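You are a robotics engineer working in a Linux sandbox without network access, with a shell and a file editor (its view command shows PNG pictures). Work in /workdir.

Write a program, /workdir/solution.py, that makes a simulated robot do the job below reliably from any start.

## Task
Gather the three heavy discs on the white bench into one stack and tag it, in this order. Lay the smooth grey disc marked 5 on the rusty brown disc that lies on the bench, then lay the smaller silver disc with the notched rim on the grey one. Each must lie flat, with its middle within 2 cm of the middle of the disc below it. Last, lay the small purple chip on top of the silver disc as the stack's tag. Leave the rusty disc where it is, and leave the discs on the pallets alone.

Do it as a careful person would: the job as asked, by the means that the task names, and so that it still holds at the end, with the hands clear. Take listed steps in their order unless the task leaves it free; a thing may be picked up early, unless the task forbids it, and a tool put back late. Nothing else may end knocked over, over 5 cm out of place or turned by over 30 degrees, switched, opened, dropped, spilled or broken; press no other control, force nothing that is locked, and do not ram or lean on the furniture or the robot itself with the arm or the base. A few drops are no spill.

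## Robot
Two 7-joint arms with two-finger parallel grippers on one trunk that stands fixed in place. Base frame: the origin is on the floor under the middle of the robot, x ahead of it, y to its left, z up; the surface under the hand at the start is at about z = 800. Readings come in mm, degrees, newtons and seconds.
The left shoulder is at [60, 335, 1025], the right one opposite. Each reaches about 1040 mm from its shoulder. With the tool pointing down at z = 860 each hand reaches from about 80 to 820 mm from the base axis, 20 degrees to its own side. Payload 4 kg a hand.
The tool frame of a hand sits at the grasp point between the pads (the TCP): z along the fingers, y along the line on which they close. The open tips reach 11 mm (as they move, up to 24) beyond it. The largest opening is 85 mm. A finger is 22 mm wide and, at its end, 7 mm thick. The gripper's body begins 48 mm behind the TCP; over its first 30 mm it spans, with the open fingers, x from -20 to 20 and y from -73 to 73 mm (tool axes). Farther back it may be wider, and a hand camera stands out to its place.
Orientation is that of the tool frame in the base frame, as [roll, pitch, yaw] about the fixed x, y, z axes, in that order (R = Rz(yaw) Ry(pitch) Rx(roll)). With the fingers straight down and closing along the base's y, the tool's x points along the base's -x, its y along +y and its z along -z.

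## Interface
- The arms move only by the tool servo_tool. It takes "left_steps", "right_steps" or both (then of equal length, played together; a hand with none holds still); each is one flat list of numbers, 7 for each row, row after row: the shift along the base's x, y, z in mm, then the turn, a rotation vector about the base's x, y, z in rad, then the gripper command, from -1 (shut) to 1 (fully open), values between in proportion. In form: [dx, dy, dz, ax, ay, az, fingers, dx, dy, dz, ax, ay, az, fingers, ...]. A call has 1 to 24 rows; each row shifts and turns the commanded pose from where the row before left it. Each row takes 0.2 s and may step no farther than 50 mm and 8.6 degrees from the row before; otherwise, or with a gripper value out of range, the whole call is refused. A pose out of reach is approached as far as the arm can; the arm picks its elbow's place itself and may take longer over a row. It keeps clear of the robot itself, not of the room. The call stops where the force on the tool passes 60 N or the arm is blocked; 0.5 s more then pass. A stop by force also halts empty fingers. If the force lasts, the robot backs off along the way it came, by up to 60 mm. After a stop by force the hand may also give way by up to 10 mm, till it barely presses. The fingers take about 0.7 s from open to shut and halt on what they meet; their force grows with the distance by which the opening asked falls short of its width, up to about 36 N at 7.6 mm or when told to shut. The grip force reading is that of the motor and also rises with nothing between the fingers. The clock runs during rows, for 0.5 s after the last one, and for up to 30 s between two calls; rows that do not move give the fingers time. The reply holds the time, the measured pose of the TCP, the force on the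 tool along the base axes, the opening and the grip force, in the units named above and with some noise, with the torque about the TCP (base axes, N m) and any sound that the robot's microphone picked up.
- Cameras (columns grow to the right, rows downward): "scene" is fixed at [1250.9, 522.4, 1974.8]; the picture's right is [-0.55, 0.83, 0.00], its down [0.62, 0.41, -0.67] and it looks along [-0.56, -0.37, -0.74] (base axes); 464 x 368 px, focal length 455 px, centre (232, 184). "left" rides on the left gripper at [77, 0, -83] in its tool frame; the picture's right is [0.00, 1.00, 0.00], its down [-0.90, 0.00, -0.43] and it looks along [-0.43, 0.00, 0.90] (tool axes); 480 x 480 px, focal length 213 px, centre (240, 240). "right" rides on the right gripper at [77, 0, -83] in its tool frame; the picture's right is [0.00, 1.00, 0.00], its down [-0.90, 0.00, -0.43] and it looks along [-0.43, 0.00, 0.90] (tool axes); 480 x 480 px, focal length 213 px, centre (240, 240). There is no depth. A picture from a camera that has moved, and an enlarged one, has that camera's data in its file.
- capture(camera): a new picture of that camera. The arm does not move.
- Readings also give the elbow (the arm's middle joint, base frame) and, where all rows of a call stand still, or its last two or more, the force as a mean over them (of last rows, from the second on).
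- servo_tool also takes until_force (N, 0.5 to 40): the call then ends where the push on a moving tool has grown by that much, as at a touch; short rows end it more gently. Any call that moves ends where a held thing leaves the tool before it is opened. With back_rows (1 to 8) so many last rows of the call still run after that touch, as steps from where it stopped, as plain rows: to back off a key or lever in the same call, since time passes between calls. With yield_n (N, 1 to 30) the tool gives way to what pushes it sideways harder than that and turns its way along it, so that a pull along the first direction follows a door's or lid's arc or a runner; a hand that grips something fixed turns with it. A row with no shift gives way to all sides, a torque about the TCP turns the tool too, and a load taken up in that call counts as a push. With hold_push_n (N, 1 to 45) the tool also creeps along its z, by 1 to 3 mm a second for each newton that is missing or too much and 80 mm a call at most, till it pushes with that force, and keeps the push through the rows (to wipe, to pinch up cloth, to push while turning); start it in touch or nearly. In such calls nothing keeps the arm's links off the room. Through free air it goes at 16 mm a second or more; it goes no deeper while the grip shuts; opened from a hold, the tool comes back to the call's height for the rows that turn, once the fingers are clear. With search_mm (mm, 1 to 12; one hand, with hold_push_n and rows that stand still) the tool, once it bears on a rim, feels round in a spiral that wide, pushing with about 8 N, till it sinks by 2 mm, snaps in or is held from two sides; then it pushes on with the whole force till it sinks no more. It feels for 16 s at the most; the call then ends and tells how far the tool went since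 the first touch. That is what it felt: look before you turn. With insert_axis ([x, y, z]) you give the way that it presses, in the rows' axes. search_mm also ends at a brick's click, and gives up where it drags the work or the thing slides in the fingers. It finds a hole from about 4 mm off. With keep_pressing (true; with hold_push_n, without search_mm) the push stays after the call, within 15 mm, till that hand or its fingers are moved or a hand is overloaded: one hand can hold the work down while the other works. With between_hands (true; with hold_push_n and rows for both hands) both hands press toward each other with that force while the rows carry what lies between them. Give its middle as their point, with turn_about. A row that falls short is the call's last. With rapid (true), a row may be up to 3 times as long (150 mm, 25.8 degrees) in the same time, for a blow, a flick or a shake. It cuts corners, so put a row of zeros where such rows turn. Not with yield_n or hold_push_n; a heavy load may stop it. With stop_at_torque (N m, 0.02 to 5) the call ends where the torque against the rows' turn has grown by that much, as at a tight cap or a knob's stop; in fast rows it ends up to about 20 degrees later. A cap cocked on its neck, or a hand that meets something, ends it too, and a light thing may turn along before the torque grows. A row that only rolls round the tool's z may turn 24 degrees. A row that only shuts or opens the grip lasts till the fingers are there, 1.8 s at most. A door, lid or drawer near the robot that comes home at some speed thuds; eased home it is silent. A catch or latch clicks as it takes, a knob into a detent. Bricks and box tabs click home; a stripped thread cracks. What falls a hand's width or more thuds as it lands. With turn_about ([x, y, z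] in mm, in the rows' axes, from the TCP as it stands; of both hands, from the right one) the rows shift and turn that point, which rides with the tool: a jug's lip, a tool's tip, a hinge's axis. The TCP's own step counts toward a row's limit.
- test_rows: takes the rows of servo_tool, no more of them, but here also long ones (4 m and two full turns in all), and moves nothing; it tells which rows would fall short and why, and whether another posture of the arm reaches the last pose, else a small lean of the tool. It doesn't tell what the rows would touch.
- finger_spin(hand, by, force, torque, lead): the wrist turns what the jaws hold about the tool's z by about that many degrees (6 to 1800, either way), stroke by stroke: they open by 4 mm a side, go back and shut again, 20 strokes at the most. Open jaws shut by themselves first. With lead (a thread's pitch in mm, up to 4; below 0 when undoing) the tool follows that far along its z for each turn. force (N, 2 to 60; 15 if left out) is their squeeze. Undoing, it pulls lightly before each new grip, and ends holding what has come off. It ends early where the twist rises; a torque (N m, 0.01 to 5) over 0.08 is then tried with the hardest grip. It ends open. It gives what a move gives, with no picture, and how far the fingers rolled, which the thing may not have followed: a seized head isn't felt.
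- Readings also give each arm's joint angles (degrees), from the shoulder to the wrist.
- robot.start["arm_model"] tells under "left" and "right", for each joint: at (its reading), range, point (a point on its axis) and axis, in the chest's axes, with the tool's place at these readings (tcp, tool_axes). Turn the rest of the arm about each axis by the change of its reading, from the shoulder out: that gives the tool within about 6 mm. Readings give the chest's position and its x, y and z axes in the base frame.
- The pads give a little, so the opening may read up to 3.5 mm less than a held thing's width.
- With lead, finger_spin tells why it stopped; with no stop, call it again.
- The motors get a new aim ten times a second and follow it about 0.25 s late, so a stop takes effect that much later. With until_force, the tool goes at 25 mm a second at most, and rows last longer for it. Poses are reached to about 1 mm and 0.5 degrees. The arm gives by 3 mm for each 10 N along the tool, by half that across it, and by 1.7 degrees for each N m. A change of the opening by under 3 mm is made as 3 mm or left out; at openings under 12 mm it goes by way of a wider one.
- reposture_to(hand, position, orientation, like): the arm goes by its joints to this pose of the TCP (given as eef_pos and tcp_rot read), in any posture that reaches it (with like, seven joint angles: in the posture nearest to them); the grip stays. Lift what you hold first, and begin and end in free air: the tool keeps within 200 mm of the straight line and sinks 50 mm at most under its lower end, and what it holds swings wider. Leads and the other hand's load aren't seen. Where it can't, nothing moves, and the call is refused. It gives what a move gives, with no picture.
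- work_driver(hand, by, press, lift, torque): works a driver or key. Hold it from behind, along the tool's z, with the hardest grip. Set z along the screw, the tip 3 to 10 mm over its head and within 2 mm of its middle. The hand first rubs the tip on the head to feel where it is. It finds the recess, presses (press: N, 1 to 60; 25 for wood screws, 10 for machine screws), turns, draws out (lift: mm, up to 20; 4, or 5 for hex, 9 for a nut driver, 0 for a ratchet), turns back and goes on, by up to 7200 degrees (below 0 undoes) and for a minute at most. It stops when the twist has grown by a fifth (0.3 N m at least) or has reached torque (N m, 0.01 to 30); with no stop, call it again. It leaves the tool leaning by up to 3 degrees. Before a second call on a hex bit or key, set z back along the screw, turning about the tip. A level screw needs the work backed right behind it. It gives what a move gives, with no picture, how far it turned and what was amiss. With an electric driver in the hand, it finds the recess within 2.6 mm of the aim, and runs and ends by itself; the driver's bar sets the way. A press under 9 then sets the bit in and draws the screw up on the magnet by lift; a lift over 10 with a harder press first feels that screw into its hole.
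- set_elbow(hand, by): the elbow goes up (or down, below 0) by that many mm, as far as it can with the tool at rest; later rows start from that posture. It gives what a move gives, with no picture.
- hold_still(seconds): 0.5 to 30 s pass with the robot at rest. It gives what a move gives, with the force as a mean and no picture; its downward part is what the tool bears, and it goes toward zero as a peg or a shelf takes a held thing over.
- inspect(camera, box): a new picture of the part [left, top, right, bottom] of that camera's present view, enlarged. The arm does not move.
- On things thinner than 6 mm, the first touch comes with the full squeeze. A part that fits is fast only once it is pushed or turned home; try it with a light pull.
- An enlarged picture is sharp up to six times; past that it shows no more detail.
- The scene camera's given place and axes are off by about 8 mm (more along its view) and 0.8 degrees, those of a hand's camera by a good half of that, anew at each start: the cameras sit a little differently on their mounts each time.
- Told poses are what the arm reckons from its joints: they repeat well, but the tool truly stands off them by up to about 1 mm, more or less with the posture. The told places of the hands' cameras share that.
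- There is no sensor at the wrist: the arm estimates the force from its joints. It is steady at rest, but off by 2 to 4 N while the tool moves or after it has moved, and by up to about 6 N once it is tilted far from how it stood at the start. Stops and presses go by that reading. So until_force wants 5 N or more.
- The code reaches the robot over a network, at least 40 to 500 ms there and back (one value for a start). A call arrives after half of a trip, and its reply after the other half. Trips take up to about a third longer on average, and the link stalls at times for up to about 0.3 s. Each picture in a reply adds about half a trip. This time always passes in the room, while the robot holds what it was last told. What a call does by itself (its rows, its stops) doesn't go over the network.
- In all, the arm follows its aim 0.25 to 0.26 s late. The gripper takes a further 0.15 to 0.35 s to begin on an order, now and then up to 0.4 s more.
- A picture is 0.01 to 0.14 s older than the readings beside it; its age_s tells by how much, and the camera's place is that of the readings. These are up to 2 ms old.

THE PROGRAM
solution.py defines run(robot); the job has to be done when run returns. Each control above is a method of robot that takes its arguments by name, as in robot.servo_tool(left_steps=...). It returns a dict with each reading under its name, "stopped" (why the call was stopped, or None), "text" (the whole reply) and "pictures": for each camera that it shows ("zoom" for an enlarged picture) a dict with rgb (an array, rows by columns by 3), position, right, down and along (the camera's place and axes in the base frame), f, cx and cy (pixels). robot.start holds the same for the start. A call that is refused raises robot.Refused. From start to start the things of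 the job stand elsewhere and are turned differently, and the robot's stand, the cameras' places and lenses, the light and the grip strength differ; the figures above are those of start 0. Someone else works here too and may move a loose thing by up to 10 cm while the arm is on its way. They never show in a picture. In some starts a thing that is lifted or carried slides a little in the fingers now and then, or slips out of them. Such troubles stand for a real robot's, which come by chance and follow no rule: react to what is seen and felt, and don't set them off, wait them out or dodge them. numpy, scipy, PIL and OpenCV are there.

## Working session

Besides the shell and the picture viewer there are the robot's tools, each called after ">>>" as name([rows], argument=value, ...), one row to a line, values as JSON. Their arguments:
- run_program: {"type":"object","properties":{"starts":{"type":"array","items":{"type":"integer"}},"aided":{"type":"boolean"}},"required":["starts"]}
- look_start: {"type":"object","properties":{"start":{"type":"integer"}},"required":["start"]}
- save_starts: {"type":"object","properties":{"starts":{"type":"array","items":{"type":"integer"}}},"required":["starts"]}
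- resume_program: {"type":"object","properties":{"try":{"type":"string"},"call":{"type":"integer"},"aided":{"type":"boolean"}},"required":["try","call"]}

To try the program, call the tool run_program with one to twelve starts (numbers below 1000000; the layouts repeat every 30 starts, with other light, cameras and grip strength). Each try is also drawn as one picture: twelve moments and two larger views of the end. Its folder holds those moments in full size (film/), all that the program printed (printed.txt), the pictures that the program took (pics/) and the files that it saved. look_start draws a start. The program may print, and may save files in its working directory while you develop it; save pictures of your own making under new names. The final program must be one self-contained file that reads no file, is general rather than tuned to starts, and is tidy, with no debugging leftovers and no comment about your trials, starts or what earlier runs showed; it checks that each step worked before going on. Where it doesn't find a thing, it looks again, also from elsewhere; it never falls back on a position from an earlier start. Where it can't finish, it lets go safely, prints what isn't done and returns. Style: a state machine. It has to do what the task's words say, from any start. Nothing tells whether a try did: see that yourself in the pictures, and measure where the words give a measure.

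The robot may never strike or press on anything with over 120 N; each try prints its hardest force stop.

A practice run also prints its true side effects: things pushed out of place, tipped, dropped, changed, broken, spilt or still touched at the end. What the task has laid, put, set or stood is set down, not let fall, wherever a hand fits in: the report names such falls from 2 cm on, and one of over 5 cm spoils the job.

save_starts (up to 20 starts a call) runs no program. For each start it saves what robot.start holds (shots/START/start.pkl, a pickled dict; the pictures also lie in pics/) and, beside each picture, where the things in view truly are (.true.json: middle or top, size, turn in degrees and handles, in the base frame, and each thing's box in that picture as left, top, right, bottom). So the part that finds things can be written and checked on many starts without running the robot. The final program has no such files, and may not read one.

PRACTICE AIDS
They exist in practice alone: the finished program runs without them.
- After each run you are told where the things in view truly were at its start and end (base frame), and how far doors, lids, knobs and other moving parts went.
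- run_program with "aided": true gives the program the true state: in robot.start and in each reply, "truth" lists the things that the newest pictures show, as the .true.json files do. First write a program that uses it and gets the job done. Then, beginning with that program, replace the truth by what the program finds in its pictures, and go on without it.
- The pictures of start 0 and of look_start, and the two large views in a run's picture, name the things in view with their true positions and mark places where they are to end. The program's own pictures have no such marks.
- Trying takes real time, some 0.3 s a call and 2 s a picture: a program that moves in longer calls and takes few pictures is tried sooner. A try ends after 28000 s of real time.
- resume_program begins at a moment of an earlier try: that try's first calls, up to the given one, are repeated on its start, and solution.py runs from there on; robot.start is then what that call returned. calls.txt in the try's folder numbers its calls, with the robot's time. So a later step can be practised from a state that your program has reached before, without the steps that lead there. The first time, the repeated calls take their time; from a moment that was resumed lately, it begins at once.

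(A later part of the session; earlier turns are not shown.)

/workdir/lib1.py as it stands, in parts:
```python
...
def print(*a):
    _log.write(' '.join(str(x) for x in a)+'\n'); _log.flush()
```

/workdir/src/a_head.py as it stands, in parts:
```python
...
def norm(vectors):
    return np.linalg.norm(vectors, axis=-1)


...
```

```bash
cd /workdir && python3 - <<'E'
import json,numpy as np
T0=json.load(open('shots/0/pics/000_scene.true.json'))['things']
for t in T0: print({k:v for k,v in t.items() if k!='box'})
for s in range(30):
    T={}
    for cam in ('scene','left','right'):
        for t in json.load(open(f'shots/{s}/pics/000_{cam}.true.json'))['things']: T[t['name']]=t
    c=np.array(T['plastic chip']['centre'][:2]); sv=np.array(T['turned disc']['centre'][:2])
    o=sorted((round(np.linalg.norm(np.array(t['centre'][:2])-c)),k,t['centre']) for k,t in T.items() if k!='plastic chip')[:1]
    o2=sorted((round(np.linalg.norm(np.array(t['centre'][:2])-sv)),k,t['centre']) for k,t in T.items() if k not in('turned disc','steel disc'))[:1]
    print(s,'chip',c,T['plastic chip']['yaw'],o,'| R',T['rusty disc']['centre'][:2],'G',T['steel disc']['centre'][:2],'S',sv,o2[0][:2])
E
```

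```text
{'name': 'steel disc', 'centre': [669.0, -243.0, 809.0], 'size': [193.0, 193.0, 18.0], 'yaw': -83.0, 'tilt': 0, 'foot_top_z': [800.0, 818.0]}
{'name': 'rusty disc', 'centre': [600.0, 65.0, 809.0], 'size': [189.0, 189.0, 18.0], 'yaw': 117.0, 'tilt': 0, 'foot_top_z': [800.0, 818.0]}
{'name': 'turned disc', 'centre': [650.0, -488.0, 808.0], 'size': [174.0, 174.0, 16.0], 'yaw': 95.0, 'tilt': 0, 'foot_top_z': [800.0, 816.0]}
{'name': 'plastic chip', 'centre': [476.0, 447.0, 801.0], 'size': [50.0, 40.0, 3.0], 'yaw': 13.0, 'tilt': 0, 'foot_top_z': [800.0, 803.0]}
0 chip [476. 447.] 13.0 [(402, 'rusty disc', [600.0, 65.0, 809.0])] | R [600.0, 65.0] G [669.0, -243.0] S [ 650. -488.] (555, 'rusty disc')
1 chip [677. 551.] -2.0 [(356, 'rusty disc', [752.0, 203.0, 809.0])] | R [752.0, 203.0] G [623.0, -51.0] S [ 579. -395.] (623, 'rusty disc')
2 chip [767. 471.] 142.0 [(420, 'rusty disc', [531.0, 123.0, 809.0])] | R [531.0, 123.0] G [678.0, -163.0] S [ 553. -440.] (563, 'rusty disc')
3 chip [702. 504.] -58.0 [(326, 'rusty disc', [668.0, 180.0, 809.0])] | R [668.0, 180.0] G [590.0, -166.0] S [ 660. -369.] (549, 'rusty disc')
4 chip [716. 552.] -24.0 [(403, 'rusty disc', [623.0, 160.0, 809.0])] | R [623.0, 160.0] G [652.0, -152.0] S [ 545. -499.] (664, 'rusty disc')
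5 chip [554. 352.] 7.0 [(263, 'rusty disc', [687.0, 125.0, 809.0])] | R [687.0, 125.0] G [635.0, -167.0] S [ 552. -463.] (603, 'rusty disc')
6 chip [609. 410.] 88.0 [(266, 'rusty disc', [513.0, 162.0, 809.0])] | R [513.0, 162.0] G [490.0, -94.0] S [ 533. -365.] (527, 'rusty disc')
7 chip [573. 364.] 115.0 [(264, 'rusty disc', [528.0, 104.0, 809.0])] | R [528.0, 104.0] G [537.0, -214.0] S [ 535. -467.] (571, 'rusty disc')
8 chip [700. 369.] 113.0 [(301, 'rusty disc', [534.0, 118.0, 809.0])] | R [534.0, 118.0] G [558.0, -161.0] S [ 544. -480.] (598, 'rusty disc')
9 chip [520. 375.] -70.0 [(301, 'rusty disc', [680.0, 120.0, 809.0])] | R [680.0, 120.0] G [749.0, -136.0] S [ 729. -410.] (532, 'rusty disc')
10 chip [640. 432.] -80.0 [(318, 'rusty disc', [559.0, 125.0, 809.0])] | R [559.0, 125.0] G [518.0, -189.0] S [ 538. -507.] (632, 'rusty disc')
11 chip [649. 432.] 149.0 [(297, 'rusty disc', [521.0, 164.0, 809.0])] | R [521.0, 164.0] G [608.0, -112.0] S [ 533. -369.] (266, 'lot card')
12 chip [761. 332.] -60.0 [(275, 'rusty disc', [611.0, 101.0, 809.0])] | R [611.0, 101.0] G [607.0, -224.0] S [ 604. -521.] (622, 'rusty disc')
13 chip [562. 367.] -136.0 [(205, 'rusty disc', [557.0, 162.0, 809.0])] | R [557.0, 162.0] G [584.0, -118.0] S [ 613. -417.] (582, 'rusty disc')
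14 chip [591. 318.] -156.0 [(207, 'rusty disc', [552.0, 115.0, 809.0])] | R [552.0, 115.0] G [462.0, -142.0] S [ 555. -480.] (595, 'rusty disc')
15 chip [762. 204.] -63.0 [(206, 'rusty disc', [572.0, 124.0, 809.0])] | R [572.0, 124.0] G [608.0, -143.0] S [ 628. -380.] (507, 'rusty disc')
16 chip [511. 275.] 68.0 [(302, 'rusty disc', [741.0, 79.0, 809.0])] | R [741.0, 79.0] G [676.0, -183.0] S [ 712. -442.] (522, 'rusty disc')
17 chip [481. 551.] 24.0 [(386, 'rusty disc', [555.0, 172.0, 809.0])] | R [555.0, 172.0] G [504.0, -82.0] S [ 539. -405.] (577, 'rusty disc')
18 chip [730. 379.] -93.0 [(306, 'rusty disc', [613.0, 96.0, 809.0])] | R [613.0, 96.0] G [635.0, -171.0] S [ 604. -499.] (595, 'rusty disc')
19 chip [535. 421.] -147.0 [(269, 'rusty disc', [608.0, 162.0, 809.0])] | R [608.0, 162.0] G [631.0, -90.0] S [ 474. -402.] (580, 'rusty disc')
20 chip [489. 416.] 0.0 [(213, 'rusty disc', [470.0, 204.0, 809.0])] | R [470.0, 204.0] G [630.0, -43.0] S [ 464. -364.] (568, 'rusty disc')
21 chip [522. 411.] -57.0 [(242, 'rusty disc', [617.0, 188.0, 809.0])] | R [617.0, 188.0] G [703.0, -60.0] S [ 630. -410.] (598, 'rusty disc')
22 chip [494. 348.] 61.0 [(271, 'rusty disc', [590.0, 95.0, 809.0])] | R [590.0, 95.0] G [623.0, -196.0] S [ 584. -466.] (275, 'demagnetiser switch')
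23 chip [714. 444.] -84.0 [(310, 'rusty disc', [654.0, 140.0, 809.0])] | R [654.0, 140.0] G [598.0, -174.0] S [ 555. -491.] (639, 'rusty disc')
24 chip [489. 562.] 16.0 [(485, 'rusty disc', [588.0, 87.0, 809.0])] | R [588.0, 87.0] G [673.0, -184.0] S [ 645. -460.] (550, 'rusty disc')
25 chip [648. 606.] 25.0 [(145, 'bore plug', [530.0, 690.0, 857.0])] | R [537.0, 128.0] G [657.0, -99.0] S [ 595. -412.] (543, 'rusty disc')
26 chip [517. 357.] 133.0 [(225, 'rusty disc', [533.0, 133.0, 809.0])] | R [533.0, 133.0] G [671.0, -146.0] S [ 586. -497.] (632, 'rusty disc')
27 chip [511. 489.] -117.0 [(361, 'rusty disc', [615.0, 143.0, 809.0])] | R [615.0, 143.0] G [504.0, -137.0] S [ 535. -455.] (603, 'rusty disc')
28 chip [537. 523.] -52.0 [(376, 'rusty disc', [648.0, 164.0, 809.0])] | R [648.0, 164.0] G [742.0, -142.0] S [ 667. -364.] (311, 'demagnetiser switch')
29 chip [583. 518.] -135.0 [(382, 'rusty disc', [497.0, 146.0, 809.0])] | R [497.0, 146.0] G [594.0, -139.0] S [ 481. -464.] (610, 'rusty disc')
```

```bash
cd /workdir && python3 - <<'E'
import json,numpy as np,glob,pickle,collections
D=collections.defaultdict(list)
for f in glob.glob('shots/*/pics/*.true.json'):
    s=int(f.split('/')[1])
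    for t in json.load(open(f))['things']:
        if t['name'] not in('steel disc','rusty disc','turned disc','plastic chip'): D[t['name']].append((s,t['centre'],t['size']))
for k,v in D.items():
    print(k,sorted({(a,tuple(b)) for a,b,c in v})[:12],v[0][2])
E
ls runs/013_start1; cat runs/013_start1/printed.txt | tail -5
```

```text
calls.txt
film
film.png
log.txt
pics
printed.txt
solution.py
views.pkl
Setback: the grey disc is not where it was.
Setback: the grey disc is not where it was.
Setback: the grey disc is not where it was.
Setback: the grey disc is not where it was.
Not done: laying the grey disc on the stack, laying the silver disc on the stack, tagging the stack with the chip.Traceback (most recent call last):
  File "<stdin>", line 6, in <module>
KeyError: 'size'
```

```bash
cd /workdir && python3 - <<'E'
from PIL import Image,ImageDraw
S=[25,24,1,4,17,28,3,29,27]
M=Image.new('RGB',(464*3,368*3))
for k,s in enumerate(S):
    im=Image.open(f'shots/{s}/pics/000_scene.png').convert('RGB'); ImageDraw.Draw(im).text((4,4),str(s),fill=(255,255,0)); M.paste(im,(k%3*464,k//3*368))
M.save('pics/m.png')
E
```

```text
(no output)
```

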